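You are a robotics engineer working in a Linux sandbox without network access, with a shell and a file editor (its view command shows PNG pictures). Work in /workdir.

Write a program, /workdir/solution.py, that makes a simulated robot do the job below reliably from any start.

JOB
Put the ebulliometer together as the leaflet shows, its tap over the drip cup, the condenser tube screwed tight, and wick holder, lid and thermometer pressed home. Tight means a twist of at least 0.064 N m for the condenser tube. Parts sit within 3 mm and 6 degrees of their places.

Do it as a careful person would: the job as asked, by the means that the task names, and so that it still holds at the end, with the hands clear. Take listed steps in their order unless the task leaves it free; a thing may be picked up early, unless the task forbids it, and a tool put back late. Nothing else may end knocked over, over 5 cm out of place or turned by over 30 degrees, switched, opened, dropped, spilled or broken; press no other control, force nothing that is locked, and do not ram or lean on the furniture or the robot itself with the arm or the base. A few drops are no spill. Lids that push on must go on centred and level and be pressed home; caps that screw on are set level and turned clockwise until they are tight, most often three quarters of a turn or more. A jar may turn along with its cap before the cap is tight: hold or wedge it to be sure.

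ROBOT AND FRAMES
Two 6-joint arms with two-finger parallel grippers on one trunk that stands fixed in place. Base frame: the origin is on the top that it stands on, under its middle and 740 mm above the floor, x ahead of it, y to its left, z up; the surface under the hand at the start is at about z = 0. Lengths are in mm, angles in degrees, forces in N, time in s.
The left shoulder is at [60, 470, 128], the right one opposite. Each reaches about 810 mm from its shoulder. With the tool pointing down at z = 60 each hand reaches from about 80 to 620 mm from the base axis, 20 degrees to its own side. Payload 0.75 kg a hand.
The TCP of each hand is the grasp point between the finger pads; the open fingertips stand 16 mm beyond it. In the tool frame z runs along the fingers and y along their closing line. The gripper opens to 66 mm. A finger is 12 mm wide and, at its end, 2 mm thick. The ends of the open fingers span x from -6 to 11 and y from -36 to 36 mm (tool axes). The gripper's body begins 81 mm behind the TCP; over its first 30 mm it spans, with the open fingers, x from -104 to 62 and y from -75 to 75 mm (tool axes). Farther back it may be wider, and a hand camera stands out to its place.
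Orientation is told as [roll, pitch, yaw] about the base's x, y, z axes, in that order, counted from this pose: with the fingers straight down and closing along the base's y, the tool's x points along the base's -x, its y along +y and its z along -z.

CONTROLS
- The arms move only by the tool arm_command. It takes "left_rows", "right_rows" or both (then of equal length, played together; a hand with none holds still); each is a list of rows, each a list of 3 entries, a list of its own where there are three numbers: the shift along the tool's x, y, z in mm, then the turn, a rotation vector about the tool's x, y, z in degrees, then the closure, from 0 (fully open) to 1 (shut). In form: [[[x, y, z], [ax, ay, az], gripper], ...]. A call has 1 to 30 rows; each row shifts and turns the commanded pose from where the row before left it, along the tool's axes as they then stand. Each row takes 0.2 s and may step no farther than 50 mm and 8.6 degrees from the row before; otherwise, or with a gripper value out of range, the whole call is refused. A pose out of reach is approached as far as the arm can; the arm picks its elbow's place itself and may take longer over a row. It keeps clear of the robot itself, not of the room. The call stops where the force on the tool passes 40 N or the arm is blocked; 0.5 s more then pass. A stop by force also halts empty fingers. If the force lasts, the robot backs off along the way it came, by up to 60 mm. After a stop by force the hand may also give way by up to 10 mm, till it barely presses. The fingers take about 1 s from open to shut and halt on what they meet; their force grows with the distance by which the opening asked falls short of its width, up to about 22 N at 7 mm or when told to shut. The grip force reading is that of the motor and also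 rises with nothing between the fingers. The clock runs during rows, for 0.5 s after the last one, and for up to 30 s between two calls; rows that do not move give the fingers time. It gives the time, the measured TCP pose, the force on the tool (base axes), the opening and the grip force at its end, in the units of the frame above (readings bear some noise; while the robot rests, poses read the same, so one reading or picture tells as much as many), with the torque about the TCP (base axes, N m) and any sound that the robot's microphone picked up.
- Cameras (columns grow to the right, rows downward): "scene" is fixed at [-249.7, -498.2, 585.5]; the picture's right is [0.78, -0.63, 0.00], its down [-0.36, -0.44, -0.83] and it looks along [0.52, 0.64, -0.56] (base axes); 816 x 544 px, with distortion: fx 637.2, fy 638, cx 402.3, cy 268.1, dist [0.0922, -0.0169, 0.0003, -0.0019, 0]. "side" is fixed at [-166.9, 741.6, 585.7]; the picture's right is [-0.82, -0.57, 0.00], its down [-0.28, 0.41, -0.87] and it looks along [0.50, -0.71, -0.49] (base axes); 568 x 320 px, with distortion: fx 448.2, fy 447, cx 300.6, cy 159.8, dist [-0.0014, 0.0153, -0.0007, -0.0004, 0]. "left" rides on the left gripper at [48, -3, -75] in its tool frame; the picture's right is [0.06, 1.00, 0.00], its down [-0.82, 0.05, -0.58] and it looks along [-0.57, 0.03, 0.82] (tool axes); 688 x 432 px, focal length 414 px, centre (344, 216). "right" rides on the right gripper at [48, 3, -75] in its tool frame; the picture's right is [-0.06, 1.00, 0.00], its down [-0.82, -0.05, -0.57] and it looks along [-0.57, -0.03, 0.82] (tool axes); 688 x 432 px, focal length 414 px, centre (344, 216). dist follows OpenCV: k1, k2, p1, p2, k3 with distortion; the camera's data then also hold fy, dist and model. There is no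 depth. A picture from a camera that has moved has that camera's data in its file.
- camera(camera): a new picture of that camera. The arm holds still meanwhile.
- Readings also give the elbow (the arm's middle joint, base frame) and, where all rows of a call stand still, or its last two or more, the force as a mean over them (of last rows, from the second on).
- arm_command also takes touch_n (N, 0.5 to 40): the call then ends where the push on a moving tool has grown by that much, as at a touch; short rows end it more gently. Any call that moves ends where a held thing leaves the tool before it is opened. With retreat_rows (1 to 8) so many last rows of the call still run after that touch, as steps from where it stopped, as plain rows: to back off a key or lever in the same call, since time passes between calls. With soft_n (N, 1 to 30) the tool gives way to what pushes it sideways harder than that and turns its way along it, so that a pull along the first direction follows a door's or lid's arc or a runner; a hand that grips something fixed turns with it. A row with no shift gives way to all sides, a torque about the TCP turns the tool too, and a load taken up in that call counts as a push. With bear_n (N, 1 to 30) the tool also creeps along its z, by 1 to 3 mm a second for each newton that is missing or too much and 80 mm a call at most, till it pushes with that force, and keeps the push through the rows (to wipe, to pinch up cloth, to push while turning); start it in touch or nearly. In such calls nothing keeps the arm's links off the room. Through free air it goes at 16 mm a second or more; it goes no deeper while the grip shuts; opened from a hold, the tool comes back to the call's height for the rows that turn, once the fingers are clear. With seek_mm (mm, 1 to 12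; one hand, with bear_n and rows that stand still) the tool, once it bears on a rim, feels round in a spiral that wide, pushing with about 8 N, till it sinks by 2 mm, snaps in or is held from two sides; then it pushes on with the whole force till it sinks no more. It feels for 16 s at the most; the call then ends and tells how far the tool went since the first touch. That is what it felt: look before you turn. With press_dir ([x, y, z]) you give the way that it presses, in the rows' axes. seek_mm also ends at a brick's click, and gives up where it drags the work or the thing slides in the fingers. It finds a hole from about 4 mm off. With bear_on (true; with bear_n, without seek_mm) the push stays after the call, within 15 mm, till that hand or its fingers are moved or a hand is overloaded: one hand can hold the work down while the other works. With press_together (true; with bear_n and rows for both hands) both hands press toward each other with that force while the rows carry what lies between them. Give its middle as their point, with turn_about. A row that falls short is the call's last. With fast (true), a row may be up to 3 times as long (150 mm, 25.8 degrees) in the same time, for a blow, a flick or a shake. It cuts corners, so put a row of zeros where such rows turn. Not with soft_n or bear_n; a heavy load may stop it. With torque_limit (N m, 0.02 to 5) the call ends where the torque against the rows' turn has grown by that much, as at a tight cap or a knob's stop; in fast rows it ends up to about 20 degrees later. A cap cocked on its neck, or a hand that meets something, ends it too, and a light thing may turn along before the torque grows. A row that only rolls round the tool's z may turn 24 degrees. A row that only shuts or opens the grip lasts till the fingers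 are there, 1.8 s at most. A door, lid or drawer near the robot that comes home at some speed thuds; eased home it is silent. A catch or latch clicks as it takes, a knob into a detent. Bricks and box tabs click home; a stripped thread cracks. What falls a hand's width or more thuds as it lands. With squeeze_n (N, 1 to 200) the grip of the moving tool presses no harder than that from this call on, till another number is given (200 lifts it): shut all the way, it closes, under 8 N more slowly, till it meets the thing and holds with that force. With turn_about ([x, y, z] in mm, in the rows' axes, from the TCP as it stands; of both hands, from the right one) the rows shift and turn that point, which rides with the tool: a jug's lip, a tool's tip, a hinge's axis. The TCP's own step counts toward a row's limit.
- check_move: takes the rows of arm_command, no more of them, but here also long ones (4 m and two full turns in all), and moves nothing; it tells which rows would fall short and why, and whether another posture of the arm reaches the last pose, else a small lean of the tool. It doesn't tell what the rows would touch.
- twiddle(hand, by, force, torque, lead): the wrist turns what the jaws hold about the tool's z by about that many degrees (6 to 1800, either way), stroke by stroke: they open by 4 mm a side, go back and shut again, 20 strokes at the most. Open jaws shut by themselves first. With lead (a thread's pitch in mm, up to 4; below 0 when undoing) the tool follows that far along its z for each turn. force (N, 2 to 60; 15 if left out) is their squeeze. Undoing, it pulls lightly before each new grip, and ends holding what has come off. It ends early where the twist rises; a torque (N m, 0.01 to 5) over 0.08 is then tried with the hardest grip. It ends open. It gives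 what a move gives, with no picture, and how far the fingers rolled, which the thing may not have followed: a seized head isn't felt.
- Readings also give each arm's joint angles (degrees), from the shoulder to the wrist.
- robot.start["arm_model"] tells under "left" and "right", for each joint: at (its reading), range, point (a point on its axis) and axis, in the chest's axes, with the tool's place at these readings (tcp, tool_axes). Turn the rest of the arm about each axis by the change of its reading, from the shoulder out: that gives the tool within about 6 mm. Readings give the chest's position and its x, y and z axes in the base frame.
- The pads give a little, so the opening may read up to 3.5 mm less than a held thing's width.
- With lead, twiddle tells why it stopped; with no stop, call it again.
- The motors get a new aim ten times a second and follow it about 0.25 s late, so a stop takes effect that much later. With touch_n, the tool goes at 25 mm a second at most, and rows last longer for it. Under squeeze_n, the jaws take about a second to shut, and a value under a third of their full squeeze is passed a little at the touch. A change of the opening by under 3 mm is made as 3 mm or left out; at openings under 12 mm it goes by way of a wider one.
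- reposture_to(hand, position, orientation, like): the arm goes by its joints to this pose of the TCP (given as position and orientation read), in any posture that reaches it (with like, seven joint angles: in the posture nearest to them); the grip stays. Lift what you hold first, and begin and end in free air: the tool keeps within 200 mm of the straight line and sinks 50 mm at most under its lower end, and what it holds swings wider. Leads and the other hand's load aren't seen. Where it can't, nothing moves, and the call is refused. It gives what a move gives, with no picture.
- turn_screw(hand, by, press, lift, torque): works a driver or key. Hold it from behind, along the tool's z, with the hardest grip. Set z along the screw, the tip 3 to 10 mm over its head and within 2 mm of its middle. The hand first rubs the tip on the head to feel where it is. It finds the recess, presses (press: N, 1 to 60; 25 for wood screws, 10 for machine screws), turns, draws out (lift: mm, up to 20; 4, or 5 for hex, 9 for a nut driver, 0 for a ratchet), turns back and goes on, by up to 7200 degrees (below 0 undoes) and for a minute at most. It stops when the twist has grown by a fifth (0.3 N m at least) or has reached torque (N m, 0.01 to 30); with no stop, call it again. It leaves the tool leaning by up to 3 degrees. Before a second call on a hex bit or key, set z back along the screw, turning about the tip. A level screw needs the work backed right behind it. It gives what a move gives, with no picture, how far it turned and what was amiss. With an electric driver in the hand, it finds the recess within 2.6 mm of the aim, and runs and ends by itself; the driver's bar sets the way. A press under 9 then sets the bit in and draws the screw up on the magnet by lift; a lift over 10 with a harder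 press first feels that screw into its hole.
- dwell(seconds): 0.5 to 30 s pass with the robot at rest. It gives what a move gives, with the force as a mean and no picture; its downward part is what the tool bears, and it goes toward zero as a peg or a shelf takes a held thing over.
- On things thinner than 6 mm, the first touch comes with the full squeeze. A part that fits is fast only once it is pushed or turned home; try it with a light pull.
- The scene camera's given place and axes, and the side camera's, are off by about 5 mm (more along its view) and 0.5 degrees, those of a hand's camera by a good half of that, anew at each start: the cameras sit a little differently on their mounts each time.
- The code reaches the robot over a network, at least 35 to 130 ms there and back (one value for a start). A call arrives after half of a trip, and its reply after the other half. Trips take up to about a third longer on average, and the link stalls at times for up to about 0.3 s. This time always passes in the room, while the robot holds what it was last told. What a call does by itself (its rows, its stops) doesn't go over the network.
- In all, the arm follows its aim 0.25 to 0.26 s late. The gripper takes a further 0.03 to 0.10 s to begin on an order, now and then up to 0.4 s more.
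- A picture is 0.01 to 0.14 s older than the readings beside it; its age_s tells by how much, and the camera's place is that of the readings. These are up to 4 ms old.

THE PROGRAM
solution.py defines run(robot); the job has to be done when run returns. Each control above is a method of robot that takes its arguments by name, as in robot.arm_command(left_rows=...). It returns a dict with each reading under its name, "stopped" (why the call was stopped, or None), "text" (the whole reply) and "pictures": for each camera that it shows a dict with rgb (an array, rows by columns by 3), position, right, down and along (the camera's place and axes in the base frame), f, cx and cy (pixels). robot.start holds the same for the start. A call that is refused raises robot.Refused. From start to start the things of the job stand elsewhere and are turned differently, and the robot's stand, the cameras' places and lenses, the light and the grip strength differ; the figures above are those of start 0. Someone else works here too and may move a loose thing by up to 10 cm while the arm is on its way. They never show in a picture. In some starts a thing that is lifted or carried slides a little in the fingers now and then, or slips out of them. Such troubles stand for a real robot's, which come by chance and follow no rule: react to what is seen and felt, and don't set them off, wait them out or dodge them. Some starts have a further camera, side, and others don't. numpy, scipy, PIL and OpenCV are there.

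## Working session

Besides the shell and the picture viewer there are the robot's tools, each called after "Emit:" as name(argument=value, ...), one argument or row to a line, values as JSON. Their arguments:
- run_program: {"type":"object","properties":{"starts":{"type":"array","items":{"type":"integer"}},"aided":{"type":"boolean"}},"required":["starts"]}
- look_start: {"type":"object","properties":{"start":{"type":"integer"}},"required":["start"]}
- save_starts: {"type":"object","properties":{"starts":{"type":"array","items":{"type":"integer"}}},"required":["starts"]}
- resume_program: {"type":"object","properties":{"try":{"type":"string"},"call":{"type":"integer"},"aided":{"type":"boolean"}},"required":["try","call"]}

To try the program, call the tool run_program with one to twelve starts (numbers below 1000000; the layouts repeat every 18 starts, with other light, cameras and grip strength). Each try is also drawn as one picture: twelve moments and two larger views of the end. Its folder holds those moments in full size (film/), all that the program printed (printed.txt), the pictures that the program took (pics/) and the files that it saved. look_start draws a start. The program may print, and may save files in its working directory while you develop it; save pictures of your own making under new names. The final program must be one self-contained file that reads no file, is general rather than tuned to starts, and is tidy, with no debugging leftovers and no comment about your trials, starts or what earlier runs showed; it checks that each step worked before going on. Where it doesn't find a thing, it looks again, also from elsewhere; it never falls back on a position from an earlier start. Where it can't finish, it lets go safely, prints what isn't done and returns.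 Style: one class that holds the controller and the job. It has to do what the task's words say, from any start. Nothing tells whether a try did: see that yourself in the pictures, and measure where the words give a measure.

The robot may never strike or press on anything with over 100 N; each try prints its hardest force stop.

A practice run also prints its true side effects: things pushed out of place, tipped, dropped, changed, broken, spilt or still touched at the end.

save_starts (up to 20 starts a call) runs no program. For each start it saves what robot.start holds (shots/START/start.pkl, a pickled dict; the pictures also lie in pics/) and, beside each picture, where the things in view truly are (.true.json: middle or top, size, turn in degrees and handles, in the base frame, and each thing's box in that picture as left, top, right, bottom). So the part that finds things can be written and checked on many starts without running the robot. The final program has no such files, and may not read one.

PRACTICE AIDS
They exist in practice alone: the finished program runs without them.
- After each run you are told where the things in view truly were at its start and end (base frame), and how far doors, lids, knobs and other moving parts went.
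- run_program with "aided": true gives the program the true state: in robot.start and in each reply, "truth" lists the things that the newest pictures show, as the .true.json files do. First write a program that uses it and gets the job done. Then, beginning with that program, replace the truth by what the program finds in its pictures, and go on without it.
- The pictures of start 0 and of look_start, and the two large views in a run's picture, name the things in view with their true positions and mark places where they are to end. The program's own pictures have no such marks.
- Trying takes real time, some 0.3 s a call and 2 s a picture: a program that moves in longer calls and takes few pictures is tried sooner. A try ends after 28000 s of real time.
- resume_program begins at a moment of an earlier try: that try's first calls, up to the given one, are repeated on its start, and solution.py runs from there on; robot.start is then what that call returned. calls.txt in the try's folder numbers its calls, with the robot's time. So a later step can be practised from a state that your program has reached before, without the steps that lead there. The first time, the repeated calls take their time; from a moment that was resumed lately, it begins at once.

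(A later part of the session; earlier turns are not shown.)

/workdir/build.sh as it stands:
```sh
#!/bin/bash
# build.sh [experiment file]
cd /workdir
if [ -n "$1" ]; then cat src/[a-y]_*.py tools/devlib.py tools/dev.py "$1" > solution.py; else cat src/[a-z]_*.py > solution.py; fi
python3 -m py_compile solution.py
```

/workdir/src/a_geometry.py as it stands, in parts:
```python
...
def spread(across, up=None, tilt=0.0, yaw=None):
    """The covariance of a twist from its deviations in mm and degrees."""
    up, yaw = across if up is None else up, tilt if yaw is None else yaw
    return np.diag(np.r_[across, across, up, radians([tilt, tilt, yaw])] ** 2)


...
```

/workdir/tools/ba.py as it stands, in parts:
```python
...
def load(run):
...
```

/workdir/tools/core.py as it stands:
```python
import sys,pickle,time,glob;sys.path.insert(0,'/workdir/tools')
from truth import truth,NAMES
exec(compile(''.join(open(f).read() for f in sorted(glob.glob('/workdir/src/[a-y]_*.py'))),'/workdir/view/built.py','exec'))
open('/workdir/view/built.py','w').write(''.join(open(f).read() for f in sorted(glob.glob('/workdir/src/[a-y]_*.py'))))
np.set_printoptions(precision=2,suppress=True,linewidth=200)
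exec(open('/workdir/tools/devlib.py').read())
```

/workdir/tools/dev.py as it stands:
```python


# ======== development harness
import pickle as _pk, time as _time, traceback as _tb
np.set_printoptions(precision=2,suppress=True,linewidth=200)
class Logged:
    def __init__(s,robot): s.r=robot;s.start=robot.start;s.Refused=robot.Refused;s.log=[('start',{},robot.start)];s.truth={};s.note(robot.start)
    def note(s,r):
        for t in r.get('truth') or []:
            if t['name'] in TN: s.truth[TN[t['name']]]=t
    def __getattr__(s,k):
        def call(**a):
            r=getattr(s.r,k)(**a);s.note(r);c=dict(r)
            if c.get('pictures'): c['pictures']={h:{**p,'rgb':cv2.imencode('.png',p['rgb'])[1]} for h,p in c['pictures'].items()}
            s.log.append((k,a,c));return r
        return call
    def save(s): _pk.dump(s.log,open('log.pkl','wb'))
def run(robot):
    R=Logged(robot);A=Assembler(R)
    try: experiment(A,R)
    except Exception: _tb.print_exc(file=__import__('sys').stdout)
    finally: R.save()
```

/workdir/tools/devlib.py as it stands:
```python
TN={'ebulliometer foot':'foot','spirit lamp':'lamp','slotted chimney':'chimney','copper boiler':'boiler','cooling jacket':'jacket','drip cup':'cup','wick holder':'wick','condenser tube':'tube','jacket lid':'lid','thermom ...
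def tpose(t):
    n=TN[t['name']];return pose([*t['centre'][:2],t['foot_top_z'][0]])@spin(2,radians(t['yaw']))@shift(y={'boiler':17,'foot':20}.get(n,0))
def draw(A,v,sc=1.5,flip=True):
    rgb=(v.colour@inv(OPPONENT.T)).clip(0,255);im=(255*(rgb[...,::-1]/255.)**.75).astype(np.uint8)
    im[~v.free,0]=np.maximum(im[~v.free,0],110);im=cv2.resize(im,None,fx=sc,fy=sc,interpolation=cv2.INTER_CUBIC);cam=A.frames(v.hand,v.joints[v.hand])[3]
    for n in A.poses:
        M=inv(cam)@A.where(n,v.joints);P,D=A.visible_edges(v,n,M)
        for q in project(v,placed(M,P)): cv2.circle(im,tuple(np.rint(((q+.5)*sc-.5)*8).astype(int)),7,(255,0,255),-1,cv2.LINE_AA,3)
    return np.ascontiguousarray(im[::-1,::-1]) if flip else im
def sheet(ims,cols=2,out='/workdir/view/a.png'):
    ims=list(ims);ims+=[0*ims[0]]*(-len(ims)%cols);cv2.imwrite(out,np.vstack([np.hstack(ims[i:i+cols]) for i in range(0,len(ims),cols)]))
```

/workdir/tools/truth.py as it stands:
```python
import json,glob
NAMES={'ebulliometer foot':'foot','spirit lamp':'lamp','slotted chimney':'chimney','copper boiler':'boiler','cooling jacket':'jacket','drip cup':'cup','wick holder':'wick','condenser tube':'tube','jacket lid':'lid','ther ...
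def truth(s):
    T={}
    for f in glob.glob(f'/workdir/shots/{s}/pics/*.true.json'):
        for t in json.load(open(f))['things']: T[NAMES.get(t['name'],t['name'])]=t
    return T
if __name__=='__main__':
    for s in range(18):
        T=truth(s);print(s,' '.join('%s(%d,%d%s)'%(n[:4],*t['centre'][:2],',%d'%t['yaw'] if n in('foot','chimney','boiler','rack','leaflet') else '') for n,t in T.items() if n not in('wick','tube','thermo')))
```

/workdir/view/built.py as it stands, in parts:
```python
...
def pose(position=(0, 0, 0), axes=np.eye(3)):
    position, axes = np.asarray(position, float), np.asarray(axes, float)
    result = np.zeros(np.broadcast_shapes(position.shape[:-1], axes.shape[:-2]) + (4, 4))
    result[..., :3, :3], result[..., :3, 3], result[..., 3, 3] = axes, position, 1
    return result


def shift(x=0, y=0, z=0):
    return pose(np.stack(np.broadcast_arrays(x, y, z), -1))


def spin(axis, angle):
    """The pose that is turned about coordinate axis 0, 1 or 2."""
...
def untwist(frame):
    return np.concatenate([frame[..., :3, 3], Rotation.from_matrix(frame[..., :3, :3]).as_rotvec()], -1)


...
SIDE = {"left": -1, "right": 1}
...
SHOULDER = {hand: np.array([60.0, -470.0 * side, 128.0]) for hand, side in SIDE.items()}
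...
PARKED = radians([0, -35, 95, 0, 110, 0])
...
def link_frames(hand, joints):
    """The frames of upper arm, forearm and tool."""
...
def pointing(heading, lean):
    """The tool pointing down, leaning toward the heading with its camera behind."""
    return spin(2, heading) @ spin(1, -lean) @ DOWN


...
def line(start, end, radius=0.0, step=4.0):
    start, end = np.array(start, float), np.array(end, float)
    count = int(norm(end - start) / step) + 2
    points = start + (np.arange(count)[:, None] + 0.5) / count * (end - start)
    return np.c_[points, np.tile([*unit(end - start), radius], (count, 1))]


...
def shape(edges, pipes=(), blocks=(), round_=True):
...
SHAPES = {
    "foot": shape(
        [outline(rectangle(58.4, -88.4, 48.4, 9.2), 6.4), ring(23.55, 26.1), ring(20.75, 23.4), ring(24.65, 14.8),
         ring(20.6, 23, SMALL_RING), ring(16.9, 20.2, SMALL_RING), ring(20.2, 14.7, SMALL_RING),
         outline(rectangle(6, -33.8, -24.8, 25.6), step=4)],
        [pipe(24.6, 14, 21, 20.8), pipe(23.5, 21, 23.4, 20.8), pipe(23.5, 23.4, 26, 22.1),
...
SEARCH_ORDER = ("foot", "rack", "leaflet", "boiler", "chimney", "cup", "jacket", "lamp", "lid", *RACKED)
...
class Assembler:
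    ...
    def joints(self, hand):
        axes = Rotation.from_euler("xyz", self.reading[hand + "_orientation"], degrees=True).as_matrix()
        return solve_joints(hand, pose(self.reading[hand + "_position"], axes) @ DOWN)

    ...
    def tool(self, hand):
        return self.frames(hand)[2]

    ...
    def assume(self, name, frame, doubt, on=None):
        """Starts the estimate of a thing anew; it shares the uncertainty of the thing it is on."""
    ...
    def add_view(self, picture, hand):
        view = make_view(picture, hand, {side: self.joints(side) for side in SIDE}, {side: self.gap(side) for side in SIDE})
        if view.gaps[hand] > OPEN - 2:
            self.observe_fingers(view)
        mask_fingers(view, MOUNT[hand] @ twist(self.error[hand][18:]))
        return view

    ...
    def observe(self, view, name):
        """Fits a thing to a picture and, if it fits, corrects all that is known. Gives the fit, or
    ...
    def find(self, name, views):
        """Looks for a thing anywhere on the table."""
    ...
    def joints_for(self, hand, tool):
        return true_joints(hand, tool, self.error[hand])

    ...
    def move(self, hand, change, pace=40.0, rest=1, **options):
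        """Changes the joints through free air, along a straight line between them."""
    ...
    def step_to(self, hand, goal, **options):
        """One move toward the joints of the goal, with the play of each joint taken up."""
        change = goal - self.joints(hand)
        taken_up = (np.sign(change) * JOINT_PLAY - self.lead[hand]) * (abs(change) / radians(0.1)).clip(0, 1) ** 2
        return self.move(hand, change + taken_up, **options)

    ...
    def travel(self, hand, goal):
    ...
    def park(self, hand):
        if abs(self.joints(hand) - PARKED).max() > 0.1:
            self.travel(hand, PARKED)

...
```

View /workdir/view/a.png

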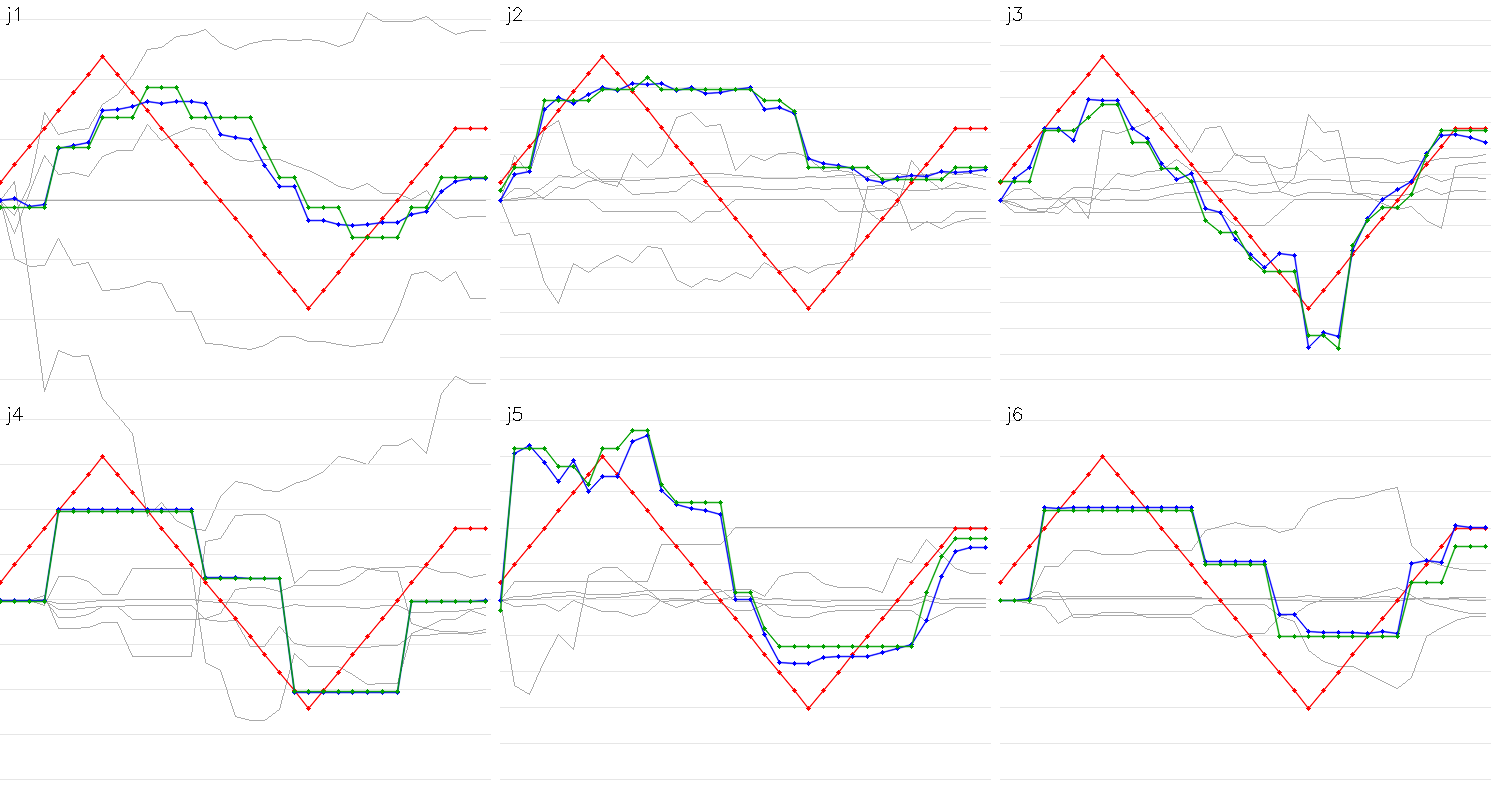

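```bash
cd /workdir; cat > /tmp/sv4.py <<'E'
exec(open('tools/core.py').read())
O=pickle.load(open(sorted(glob.glob('runs/*/servo.pkl'))[-1],'rb'))
o=np.vstack([O[j] for j in range(6)]);c=o[:,:6].copy()
for j in range(1,6): c[34*j:]+=O[j-1][-1,:6]
q0=o[0,6:12];Tc=link_frames('left',radians(q0+c))[2];Tm=link_frames('left',radians(o[:,6:12]))[2]
e=untwist(inv(Tc)@Tm)*[1,1,1,57.3,57.3,57.3];dq=o[:,6:12]-q0-c
W,H=1500,260;im=np.full((3*H,W,3),255,np.uint8);cols=[(0,0,255),(0,160,0),(255,0,0),(0,160,200),(200,0,200),(0,0,0)]
for r,(D,s,g) in enumerate(((e[:,:3],22,1),(e[:,3:],100,.2),(dq,90,.2))):
    for y in np.arange(-20,20)*g:
        if abs(y*s)<H/2-3: cv2.line(im,(0,int(r*H+H/2+y*s)),(W,int(r*H+H/2+y*s)),(225,225,225))
    for j in range(7): cv2.line(im,(j*W//6,0),(j*W//6,3*H),(150,150,150))
    for k in range(D.shape[1]): cv2.polylines(im,[np.c_[np.arange(len(D))*W/len(D),r*H+H/2-(D[:,k]-D[:,k].mean())*s].astype(np.int32)],False,cols[k],1,cv2.LINE_AA)
cv2.imwrite('view/a.png',im)
E
python3 /tmp/sv4.py
```

```text
(no output)
```

View /workdir/view/a.png

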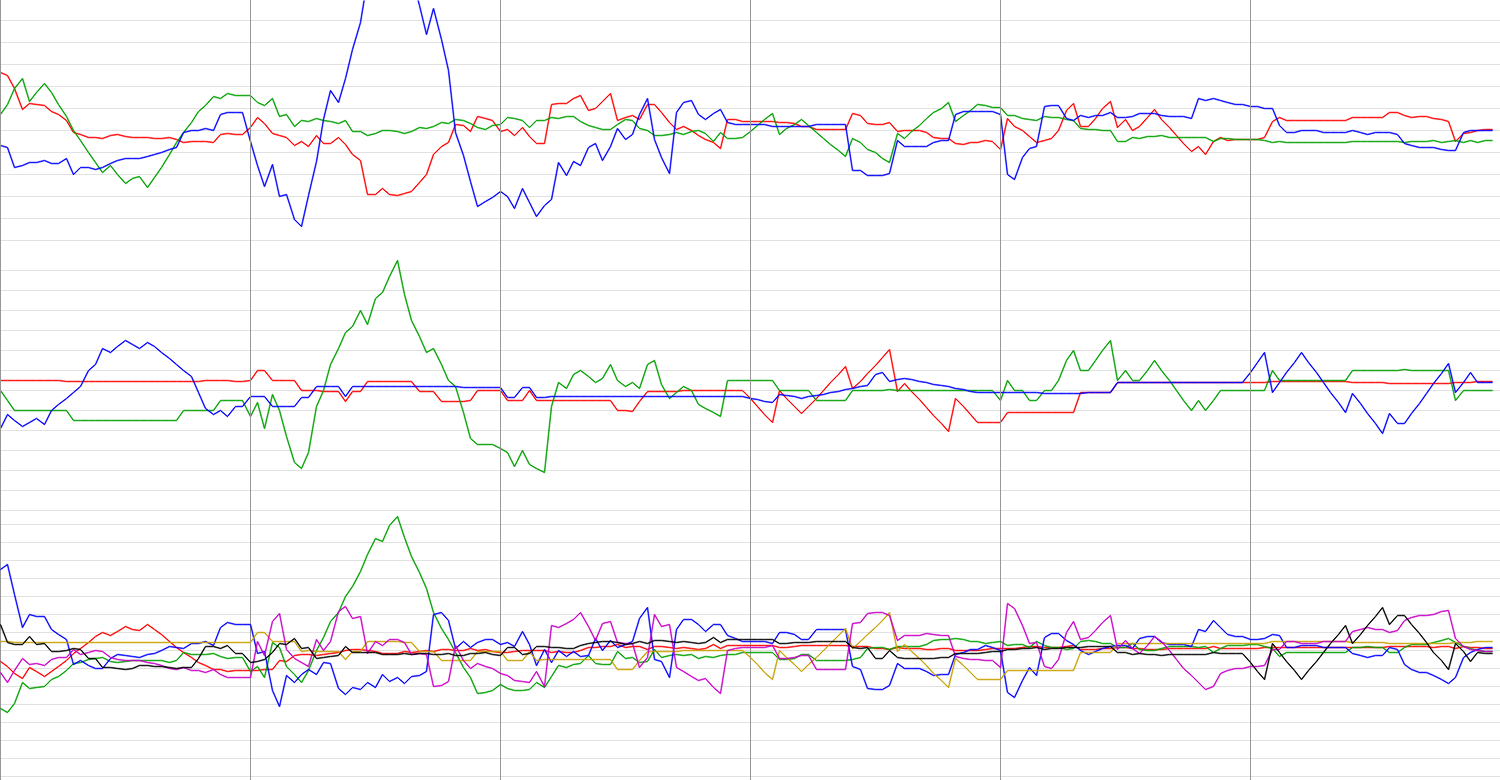

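```bash
cd /workdir; cat > exp/e3.py <<'E'
def experiment(A,R):
    global JOINT_PLAY
    for hand in SIDE: A.move(hand,(PARKED-A.joints(hand))*[0,1,1,1,1,0],rest=0)
    A.park('right');h='left';res={}
    for reach,z,lean in((470,150,0),(560,260,45),(330,150,0)):
        T=pose(SHOULDER[h]*[1,1,0])@spin(2,SIDE[h]*radians(5))@shift(reach,0,z)@pointing(0,radians(lean));A.travel(h,A.joints_for(h,T));pt=inv(T)@np.r_[T[:3,3]-[0,0,50],1]
        for rep in range(3):
            off=A.rng.normal(size=3)*[2,2,0]
            for name,play,gain in(('none',[0]*6,1),('j1',[.13,0,0,0,0,0],1),('j12',[.13,.5,.1,0,0,0],1),('j12g',[.13,.5,.1,0,0,0],.6)):
                JOINT_PLAY=radians(play);A.move(h,A.joints_for(h,shift(z=45)@T)-A.joints(h),rest=0);A.move(h,A.joints_for(h,T)-A.joints(h));e=[]
                for k in range(1,8):
                    G=pose(off-[0,0,3*k])@T;m=(A.tool(h)@pt-G@pt)[:3];A.step_to(h,A.joints_for(h,pose(m*[1,1,0]*(1-gain)*(k>1))@G),pace=15,rest=0);e.append((A.tool(h)@pt-G@pt)[:3])
                res.setdefault((reach,name),[]).append(e)
    for k,e in res.items(): e=np.array(e);print(k,'first',abs(e[:,0]).mean(0),'then rms',np.sqrt((e[:,1:]**2).mean((0,1))),'mean',e[:,1:].mean((0,1)),'max xy',norm(e[:,1:,:2],axis=2).max().round(1))
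E
./build.sh exp/e3.py
```

```text
(no output)
```

Emit:
run_program(
  starts=[13],
  aided=true,
)

```text
start 13: the program ran to its end; ended at 291 s after 330 calls; force stops 0; side effects: none; picture: runs/010_start13/film.png
truly, at the start (base frame, mm): ebulliometer foot middle [181.0, -122.0, 13.0], turned 73.0 degrees; spirit lamp middle [163.0, 40.0, 17.0], turned -149.0 degrees; slotted chimney middle [214.0, 261.0, 38.0], turned 157.0 degrees; copper boiler middle [374.0, 17.0, 47.0], turned -165.0 degrees; cooling jacket middle [227.0, -448.0, 31.0], turned 134.0 degrees; drip cup middle [458.0, 177.0, 19.0], turned 153.0 degrees; wick holder middle [384.0, -194.0, 38.0], turned -106.0 degrees; condenser tube middle [366.0, -257.0, 74.0], turned -106.0 degrees; jacket lid middle [288.0, 6.0, 7.0], turned -109.0 degrees; thermometer middle [348.0, -319.0, 105.0], turned -106.0 degrees; thermometer holder middle [366.0, -257.0, 17.0], turned -106.0 degrees; ebulliometer leaflet middle [632.0, -149.0, 133.0], turned -100.0 degrees
truly, at the end (base frame, mm): ebulliometer foot middle [181.0, -122.0, 13.0], turned 73.0 degrees; spirit lamp middle [163.0, 40.0, 17.0], turned -149.0 degrees; slotted chimney middle [214.0, 261.0, 38.0], turned 157.0 degrees; copper boiler middle [374.0, 17.0, 47.0], turned -165.0 degrees; cooling jacket middle [227.0, -448.0, 31.0], turned 134.0 degrees; drip cup middle [458.0, 177.0, 19.0], turned 153.0 degrees; wick holder middle [384.0, -194.0, 38.0], turned -106.0 degrees; condenser tube middle [366.0, -257.0, 74.0], turned -106.0 degrees; jacket lid middle [288.0, 6.0, 7.0], turned -109.0 degrees; thermometer middle [348.0, -319.0, 105.0], turned -106.0 degrees; thermometer holder middle [366.0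, -257.0, 17.0], turned -106.0 degrees
(470, 'none') first [0.74 0.94 2.03] then rms [0.52 0.66 2.57] mean [0.07 0.02 1.78] max xy 1.4
(470, 'j1') first [0.51 0.99 1.8 ] then rms [0.53 0.56 2.35] mean [ 0.15 -0.14  1.46] max xy 1.1
(470, 'j12') first [0.52 0.65 2.53] then rms [0.54 0.51 0.92] mean [-0.1  -0.12 -0.11] max xy 1.5
(470, 'j12g') first [0.55 0.22 2.17] then rms [0.51 0.52 1.37] mean [ 0.11 -0.22  0.54] max xy 1.1
(560, 'none') first [1.02 1.34 5.66] then rms [0.81 1.35 3.1 ] mean [-0.5  -0.17  1.68] max xy 2.7
(560, 'j1') first [1.02 1.1  7.86] then rms [0.59 0.63 2.62] mean [-0.06  0.03  0.58] max xy 1.6
(560, 'j12') first [1.05 0.67 4.76] then rms [0.5  0.51 1.49] mean [-0.07  0.01  0.56] max xy 1.2
(560, 'j12g') first [1.04 0.87 4.33] then rms [0.59 0.74 1.38] mean [ 0.06 -0.07  0.83] max xy 1.4
(330, 'none') first [0.78 0.22 2.4 ] then rms [0.38 0.73 0.72] mean [ 0.05  0.06 -0.13] max xy 1.9
(330, 'j1') first [0.67 0.83 3.94] then rms [0.39 0.3  0.53] mean [ 0.06  0.06 -0.1 ] max xy 1.1
(330, 'j12') first [0.39 0.43 1.83] then rms [0.49 0.43 0.5 ] mean [ 0.11 -0.12 -0.24] max xy 1.2
(330, 'j12g') first [0.93 0.6  2.44] then rms [0.55 0.54 1.18] mean [ 0.02 -0.2  -0.14] max xy 1.5
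```

```bash
cd /workdir; sed -i 's/^JOINT_PLAY = .*/JOINT_PLAY = radians([0.13, 0.5, 0.1, 0, 0, 0])/' src/a_geometry.py
cat >> tools/core.py <<'E'
def loadlog(run):
    if not run.startswith('runs/'): run=sorted(glob.glob('/workdir/runs/%03d_*'%int(run.split(':')[0])+(('start'+run.split(':')[1]) if ':' in run else '')))[0]
    L=pickle.load(open(run+'/log.pkl','rb'))
    for k,a,r in L[1:]:
        for p in (r.get('pictures') or {}).values(): p['rgb']=cv2.imdecode(p['rgb'],1)
    return L
class End(BaseException): pass
class Replay:
    Refused=type('Refused',(Exception,),{})
    def __init__(s,L,stop=None): s.L=L;s.start=L[0][2];s.i=0;s.stop=stop or len(L)-1;s.truth={}
    def __getattr__(s,k):
        def call(**a):
            if s.i>=s.stop: raise End
            s.i+=1;kk,aa,r=s.L[s.i]
            if kk!=k: print('DIVERGED at',s.i,k,kk);raise End
            for t in r.get('truth') or []:
                if t['name'] in TN: s.truth[TN[t['name']]]=t
            return r
        return call
def survey_views(L,n=18):
    A=Assembler(SimpleNamespace(start=L[0][2]));V=[];T={}
    for k,a,r in L[1:]:
        if k=='camera':
            V.append(A.add_view(r['pictures'][a['camera']],a['camera']));T.update({TN[t['name']]:tpose(t) for t in r.get('truth') or [] if t['name'] in TN})
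            if len(V)==n: break
        elif 'left_position' in r: A.reading=r
    return A,V,T
E
cat > /tmp/t3.py <<'E'
exec(open('tools/core.py').read())
A,V,T=survey_views(loadlog('8'))
for n in SEARCH_ORDER: A.find(n,V)
A.assume('thermometer',A.poses['rack']@shift(65,0,16),spread(.5,.4,.4,0),'rack')
for n in SHAPES:
    print(n,' '.join('%d:%.2f/%d'%(i,f.support,f.count) for i,v in enumerate(V) for f in [A.observe(v,n)] if f))
sheet([draw(A,v,.75) for v in V],4)
E
OMP_NUM_THREADS=1 python3 /tmp/t3.py
```

```text
foot 1:0.83/250 2:0.82/259 3:0.85/301 4:0.88/161 5:0.90/178 7:0.85/260 8:0.83/104 12:0.86/254 13:0.86/129 14:0.97/28 15:0.88/286 16:0.87/172
rack 3:0.79/150 4:0.91/105 5:0.84/77 6:0.91/120 7:0.92/105 10:0.88/61 11:0.91/111 12:0.91/140 13:0.88/75 14:0.90/87 15:0.95/57 16:0.92/136 17:0.98/73
leaflet 0:0.90/31 1:0.92/45 2:0.99/48 3:0.98/43 5:0.96/24 6:0.98/15 7:0.91/20 8:0.99/43 11:0.91/17 12:0.97/62 14:0.93/31 15:0.97/38 16:0.91/27 17:0.92/83
lamp 3:0.67/166 4:0.69/150 5:0.68/177 6:0.78/181 7:0.75/183 8:0.69/114 12:0.64/161 13:0.75/163 14:0.68/171 15:0.78/177 16:0.71/168
cup 0:0.83/85 1:0.83/89
wick 3:0.60/49 4:0.64/64 5:0.72/53 6:0.72/53 7:0.67/65 11:0.61/30 12:0.69/64 14:0.76/64 15:0.86/65 16:0.91/51 17:0.68/19
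chimney 2:0.86/131 3:0.84/154 4:0.82/230 13:0.78/190 14:0.89/187 16:0.89/153
boiler 0:0.71/293 1:0.71/253 2:0.77/107
tube 3:0.67/105 4:0.64/33 5:0.71/16 6:0.72/105 7:0.66/37 10:0.78/24 11:0.76/106 12:0.73/106 14:0.72/22 16:0.86/90 17:0.79/43
jacket 4:0.79/118 13:0.84/38
lid 2:0.83/89 3:0.78/89 5:0.90/89 6:0.89/89 7:0.90/89 8:0.84/89 10:0.82/22 11:0.93/89 14:0.92/36 15:0.95/42 16:0.86/87 17:0.93/88
thermometer 3:0.69/84 6:0.74/45 11:0.79/130 12:0.74/102 13:0.77/17 16:0.86/124 17:0.87/78
```

View /workdir/view/a.png

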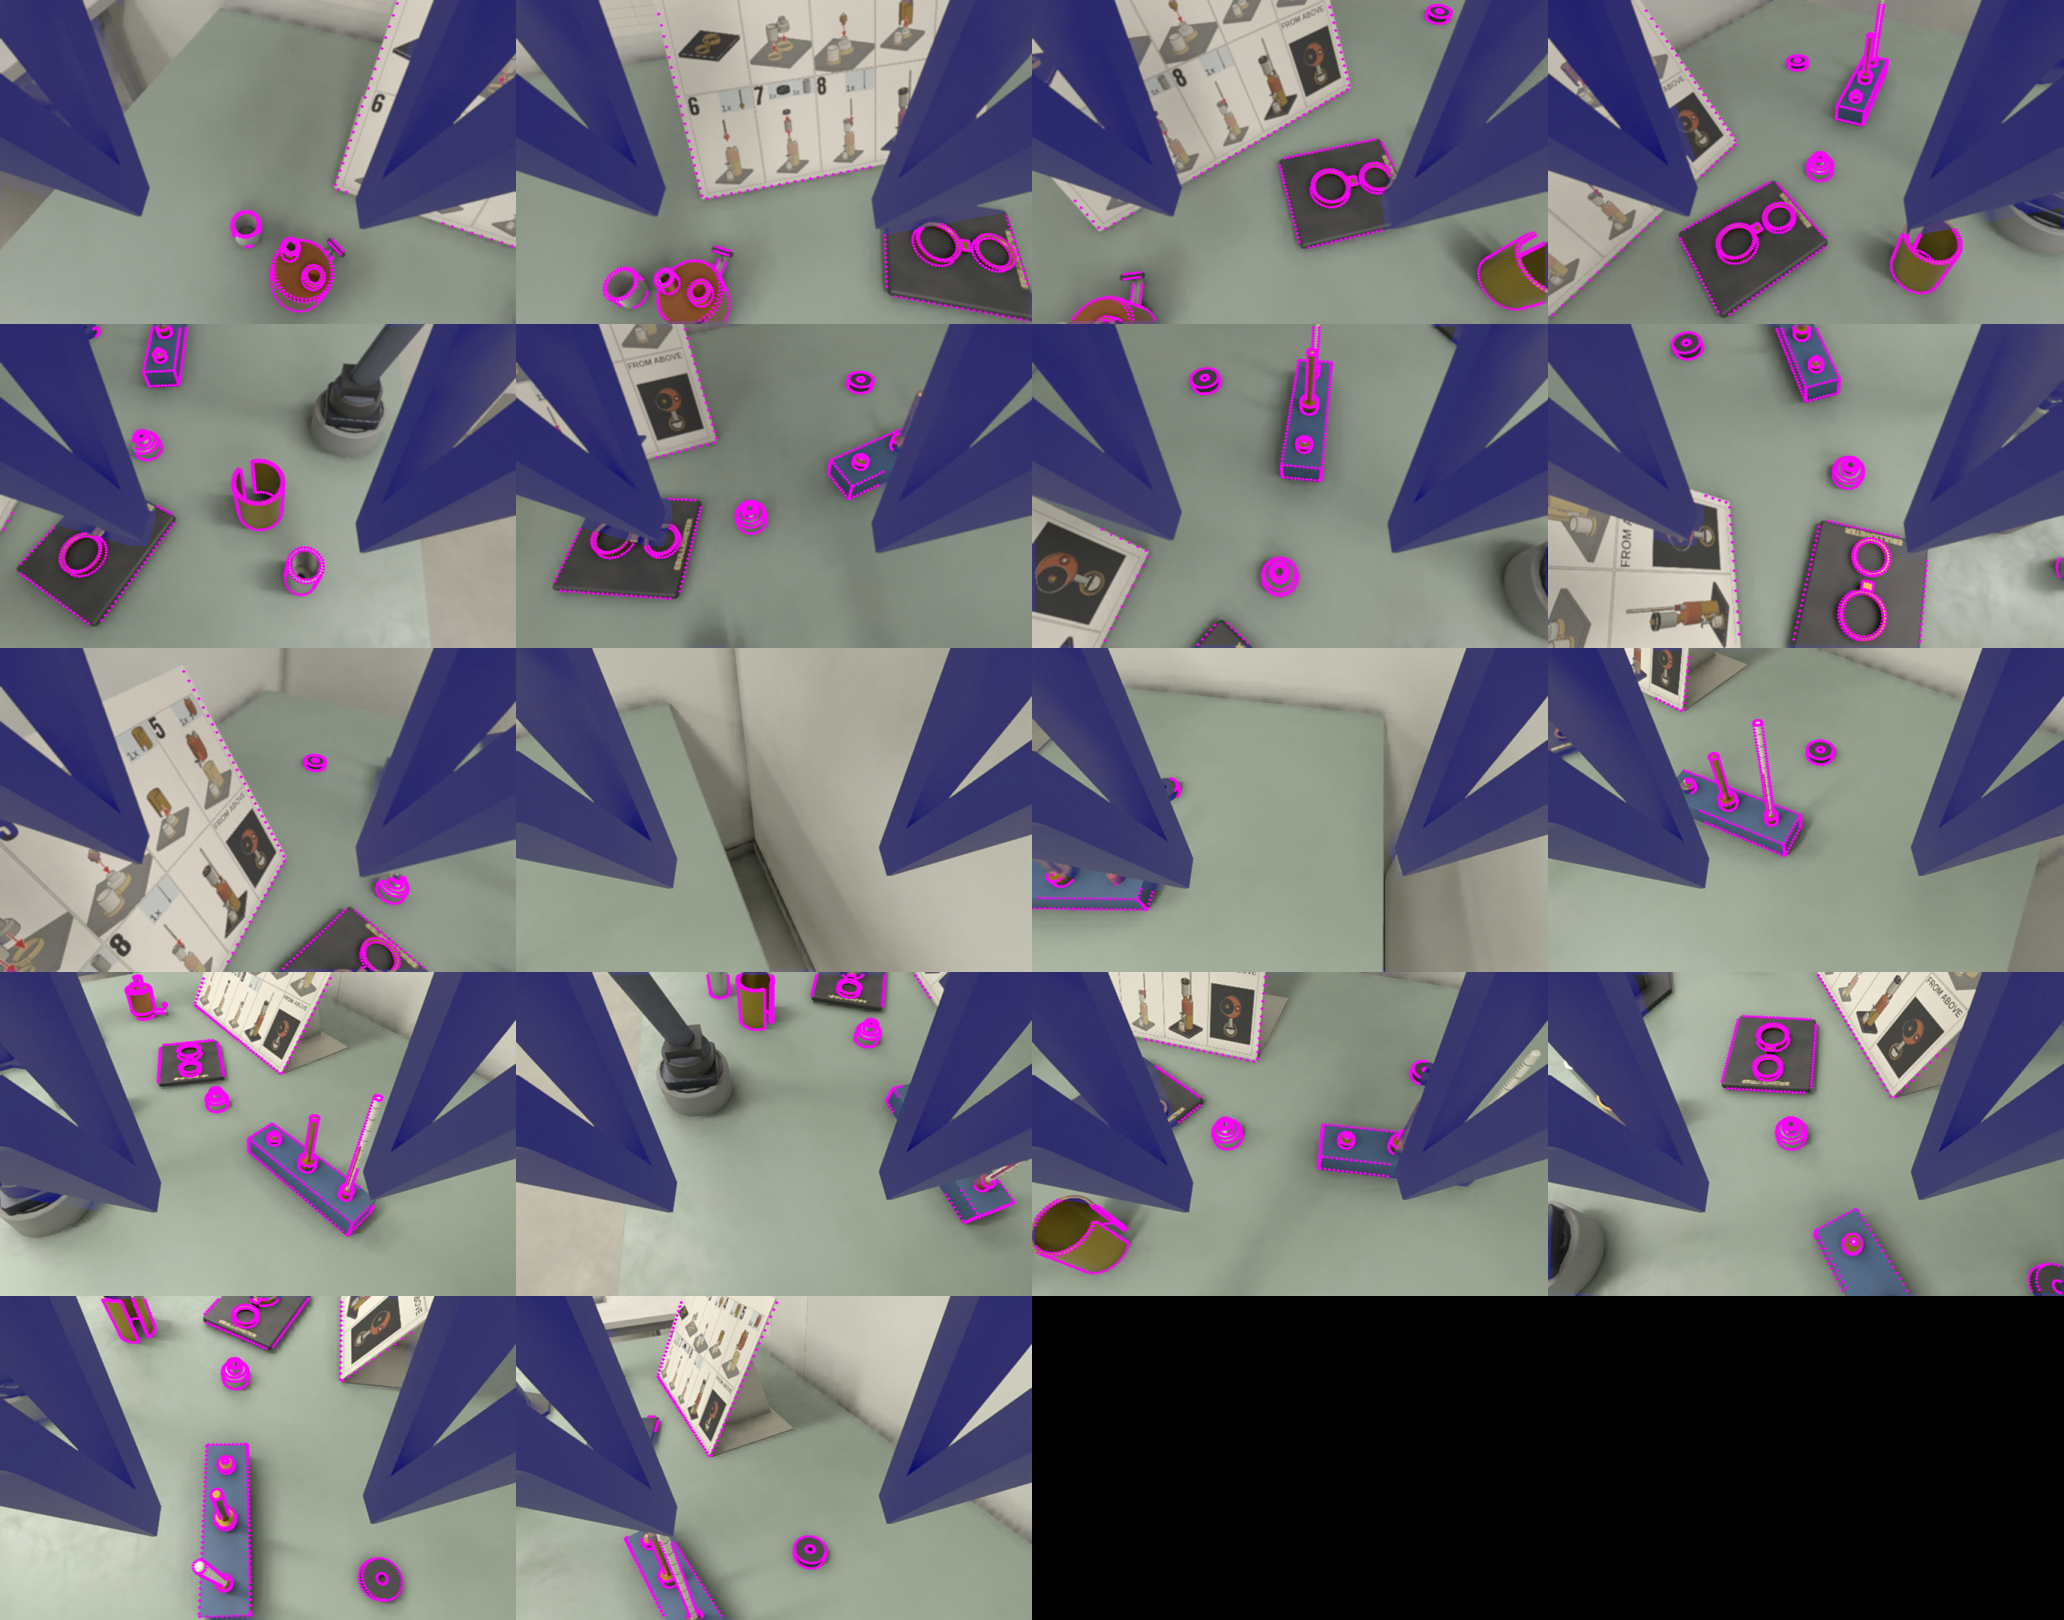

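```bash
cd /workdir; ls; ls src tools exp runs; wc -l src/*.py; cat src/a_geometry.py
```

```text
__pycache__
build.sh
exp
pics
runs
shots
solution.py
src
start0
tools
view
exp:
base.py
base2.py
e1.py
e2.py
e3.py

runs:
002_start0
003_start0
004_start0
004_start5
005_start10
005_start16
006_start10
007_start4
008_start4
009_start4
010_start13

src:
a_geometry.py
b_shapes.py
c_pictures.py
d_estimate.py
e_motion.py

tools:
armfit.py
ba.py
ba2.py
core.py
crop.py
dev.py
devlib.py
dimfit.py
dims.json
kin.py
layouts.py
ov.py
ovm.py
parts.py
plot.py
rect.py
sheet.py
t1.py
t2.py
truth.py
vis.py
  175 src/a_geometry.py
  172 src/b_shapes.py
  166 src/c_pictures.py
  231 src/d_estimate.py
  167 src/e_motion.py
  911 total
"""Assembles an ebulliometer with two arms.

The hand cameras find the parts by their edges. One Kalman filter keeps the poses of the parts
together with the errors of both arms, so that every picture also calibrates the arms. For each
part one hand carries it while the other hand watches it from the side.

Lengths are in mm, angles in radians, forces in N. A pose is a 4 x 4 matrix and a twist is a shift
followed by a rotation vector; most helpers also take whole stacks of them.
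"""
from types import SimpleNamespace

import cv2
import numpy as np
from numpy import radians
from numpy.linalg import inv, norm, solve
from scipy.sparse.csgraph import shortest_path
from scipy.spatial.transform import Rotation


# ---------------------------------------------------------------- geometry

X, Y, Z = np.eye(3)


def pose(position=(0, 0, 0), axes=np.eye(3)):
    position, axes = np.asarray(position, float), np.asarray(axes, float)
    result = np.zeros(np.broadcast_shapes(position.shape[:-1], axes.shape[:-2]) + (4, 4))
    result[..., :3, :3], result[..., :3, 3], result[..., 3, 3] = axes, position, 1
    return result


def shift(x=0, y=0, z=0):
    return pose(np.stack(np.broadcast_arrays(x, y, z), -1))


def spin(axis, angle):
    """The pose that is turned about coordinate axis 0, 1 or 2."""
    i, j = (axis + 1) % 3, (axis + 2) % 3
    result = pose(np.zeros(np.shape(angle) + (3,)))
    result[..., i, i] = result[..., j, j] = np.cos(angle)
    result[..., j, i], result[..., i, j] = np.sin(angle), -np.sin(angle)
    return result


def twist(vector):
    vector = np.asarray(vector, float)
    return pose(vector[..., :3], Rotation.from_rotvec(vector[..., 3:]).as_matrix())


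def untwist(frame):
    return np.concatenate([frame[..., :3, 3], Rotation.from_matrix(frame[..., :3, :3]).as_rotvec()], -1)


def adjoint(frame):
    """The matrix that takes small twists from a frame to its parent."""
    axes = frame[:3, :3]
    return np.block([[axes, np.cross(frame[:3, 3], axes.T).T], [np.zeros((3, 3)), axes]])


def turned(frame, vectors):
    return vectors @ frame[..., :3, :3].swapaxes(-1, -2)


def placed(frame, points):
    return turned(frame, points) + frame[..., None, :3, 3]


def unit(vectors):
    return vectors / np.maximum(norm(vectors, axis=-1, keepdims=True), 1e-12)


def spread(across, up=None, tilt=0.0, yaw=None):
    """The covariance of a twist from its deviations in mm and degrees."""
    up, yaw = across if up is None else up, tilt if yaw is None else yaw
    return np.diag(np.r_[across, across, up, radians([tilt, tilt, yaw])] ** 2)


# ---------------------------------------------------------------- arms

SIDE = {"left": -1, "right": 1}
OTHER = {"left": "right", "right": "left"}
SHOULDER = {hand: np.array([60.0, -470.0 * side, 128.0]) for hand, side in SIDE.items()}
UPPER_ARM, UPPER_BEND, FOREARM, HAND_LENGTH = 305.85, radians(11.23), 300.0, 199.7
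DOWN = spin(1, np.pi)
OPEN = 66.0
JOINT_RANGE = radians([(-100, 130), (-90, 66), (28, 165), (-140, 140), (12, 122), (-168, 168)])
JOINT_PLAY = radians([0.13, 0.5, 0.1, 0, 0, 0])
PARKED = radians([0, -35, 95, 0, 110, 0])
MOUNT = {hand: pose([47.5, 2.8 * side, -75.5], Rotation.from_matrix(
    [[-0.0597 * side, -0.8166, -0.5741], [0.9982, -0.0487 * side, -0.0344 * side], [0, -0.5751, 0.818]]
).as_matrix()) for hand, side in SIDE.items()}


def link_frames(hand, joints):
    """The frames of upper arm, forearm and tool."""
    side = SIDE[hand]
    q1, q2, q3, q4, q5, q6 = np.moveaxis(joints, -1, 0)
    upper = pose(SHOULDER[hand]) @ spin(2, side * q1) @ spin(1, q2 + UPPER_BEND)
    fore = upper @ shift(z=UPPER_ARM) @ spin(1, q3 - UPPER_BEND - np.pi / 2)
    wrist = fore @ shift(FOREARM) @ spin(0, side * q4) @ spin(1, q5) @ spin(0, side * q6)
    return upper, fore, wrist @ spin(1, np.pi / 2) @ shift(z=HAND_LENGTH)


def solve_joints(hand, tool):
    """The joints for a tool pose, elbow up; NaN where it is out of reach."""
    side = SIDE[hand]
    x, y, z = np.moveaxis(tool[..., :3, 3] - HAND_LENGTH * tool[..., :3, 2] - SHOULDER[hand], -1, 0)
    span = np.sqrt(x * x + y * y + z * z)
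    heading, rise = np.arctan2(y, x), np.arcsin(z / span)
    with np.errstate(invalid="ignore"):
        upper = np.arccos((UPPER_ARM ** 2 + span ** 2 - FOREARM ** 2) / (2 * UPPER_ARM * span)) + rise
        fore = np.arccos((FOREARM ** 2 + span ** 2 - UPPER_ARM ** 2) / (2 * FOREARM * span)) - rise
    wrist = spin(1, -fore) @ spin(2, -heading) @ tool @ spin(1, -np.pi / 2)
    return np.stack([side * heading, np.pi / 2 - upper - UPPER_BEND, fore + upper + UPPER_BEND,
                     side * np.arctan2(wrist[..., 1, 0], -wrist[..., 2, 0]),
                     np.arccos(wrist[..., 0, 0].clip(-1, 1)),
                     side * np.arctan2(wrist[..., 0, 1], wrist[..., 0, 2])], -1)


def joint_margin(joints):
    """How far the joints keep from their limits, a straight elbow and a straight wrist."""
    return np.nan_to_num(np.minimum(joints - JOINT_RANGE[:, 0], JOINT_RANGE[:, 1] - joints), nan=-9).min(-1)


def pointing(heading, lean):
    """The tool pointing down, leaning toward the heading with its camera behind."""
    return spin(2, heading) @ spin(1, -lean) @ DOWN


def true_frames(hand, joints, error):
    """Upper arm, forearm, tool and camera where they truly are. The error of an arm is a twist of
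    its base, six joint offsets, a twist that drifts with the posture and a twist of the camera."""
    base = pose(SHOULDER[hand]) @ twist(error[..., :6]) @ pose(-SHOULDER[hand])
    upper, fore, tool = link_frames(hand, joints + error[..., 6:12])
    tool = base @ tool @ twist(error[..., 12:18])
    return base @ upper, base @ fore, tool, tool @ MOUNT[hand] @ twist(error[..., 18:])


def true_joints(hand, tool, error):
    """The joint readings at which the tool truly has this pose."""
    base = pose(SHOULDER[hand]) @ twist(error[:6]) @ pose(-SHOULDER[hand])
    return solve_joints(hand, inv(base) @ tool @ inv(twist(error[12:18]))) - error[6:12]


def error_slopes(hand, joints, error):
    """How tool and camera twist, each in its own frame, with each entry of the arm's error."""
    frames = true_frames(hand, joints, error + np.vstack([np.zeros(24), 1e-5 * np.eye(24)]))
    return [untwist(inv(frame[0]) @ frame[1:]).T / 1e-5 for frame in frames[2:]]


# Balls (x, y, z, radius) that cover the links; those of a finger count y from its inner face.
FINGER_BALLS = np.array([(x, radius, z, radius) for z, radius, row in [
    (13, 3, (-1, 3, 7)), (7, 4, (-2, 7)), (0, 5.5, (-3, 7)), (-10, 7.5, (-4, 7)), (-24, 11, (-6, 7)),
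    (-42, 15, (-8, 6)), (-64, 19, (-5, 5))] for x in row])
HAND_BALLS = np.array([(x, y, -99, 20) for x in (-8, 8) for y in (-57, -30, 0, 30, 57)] + [
    (0, 0, -130, 35), (0, 0, -165, 35), (0, 0, -200, 38), (-45, 0, -115, 28), (-78, 0, -113, 30),
    (48, 0, -86, 17), (32, 0, -108, 18)], float)
FOREARM_BALLS = np.array([(x, 0, 0, 38) for x in range(0, 300, 50)], float)
UPPER_BALLS = np.array([(-20, 0, z, 50) for z in (130, 190, 250)], float)
FIXED_BALLS = np.array([(60, 470, 20, 95), (60, -470, 20, 95), (0, 0, 5, 52), (0, 0, 30, 52), (0, 0, 70, 42)]
                       + [(-0.33 * z, 0, 105 + z, 30) for z in range(0, 600, 30)], float)


def moved_balls(frame, balls):
    centres = placed(frame, balls[:, :3])
    return np.concatenate([centres, np.broadcast_to(balls[:, 3:], centres.shape[:-1] + (1,))], -1)


def arm_balls(frames, gap):
    finger = FINGER_BALLS + [0, gap / 2, 0, 0]
    hand = np.vstack([finger, finger * [1, -1, 1, 1], HAND_BALLS])
    return np.concatenate([moved_balls(frame, balls)
                           for frame, balls in zip(frames, (UPPER_BALLS, FOREARM_BALLS, hand))], -2)
```

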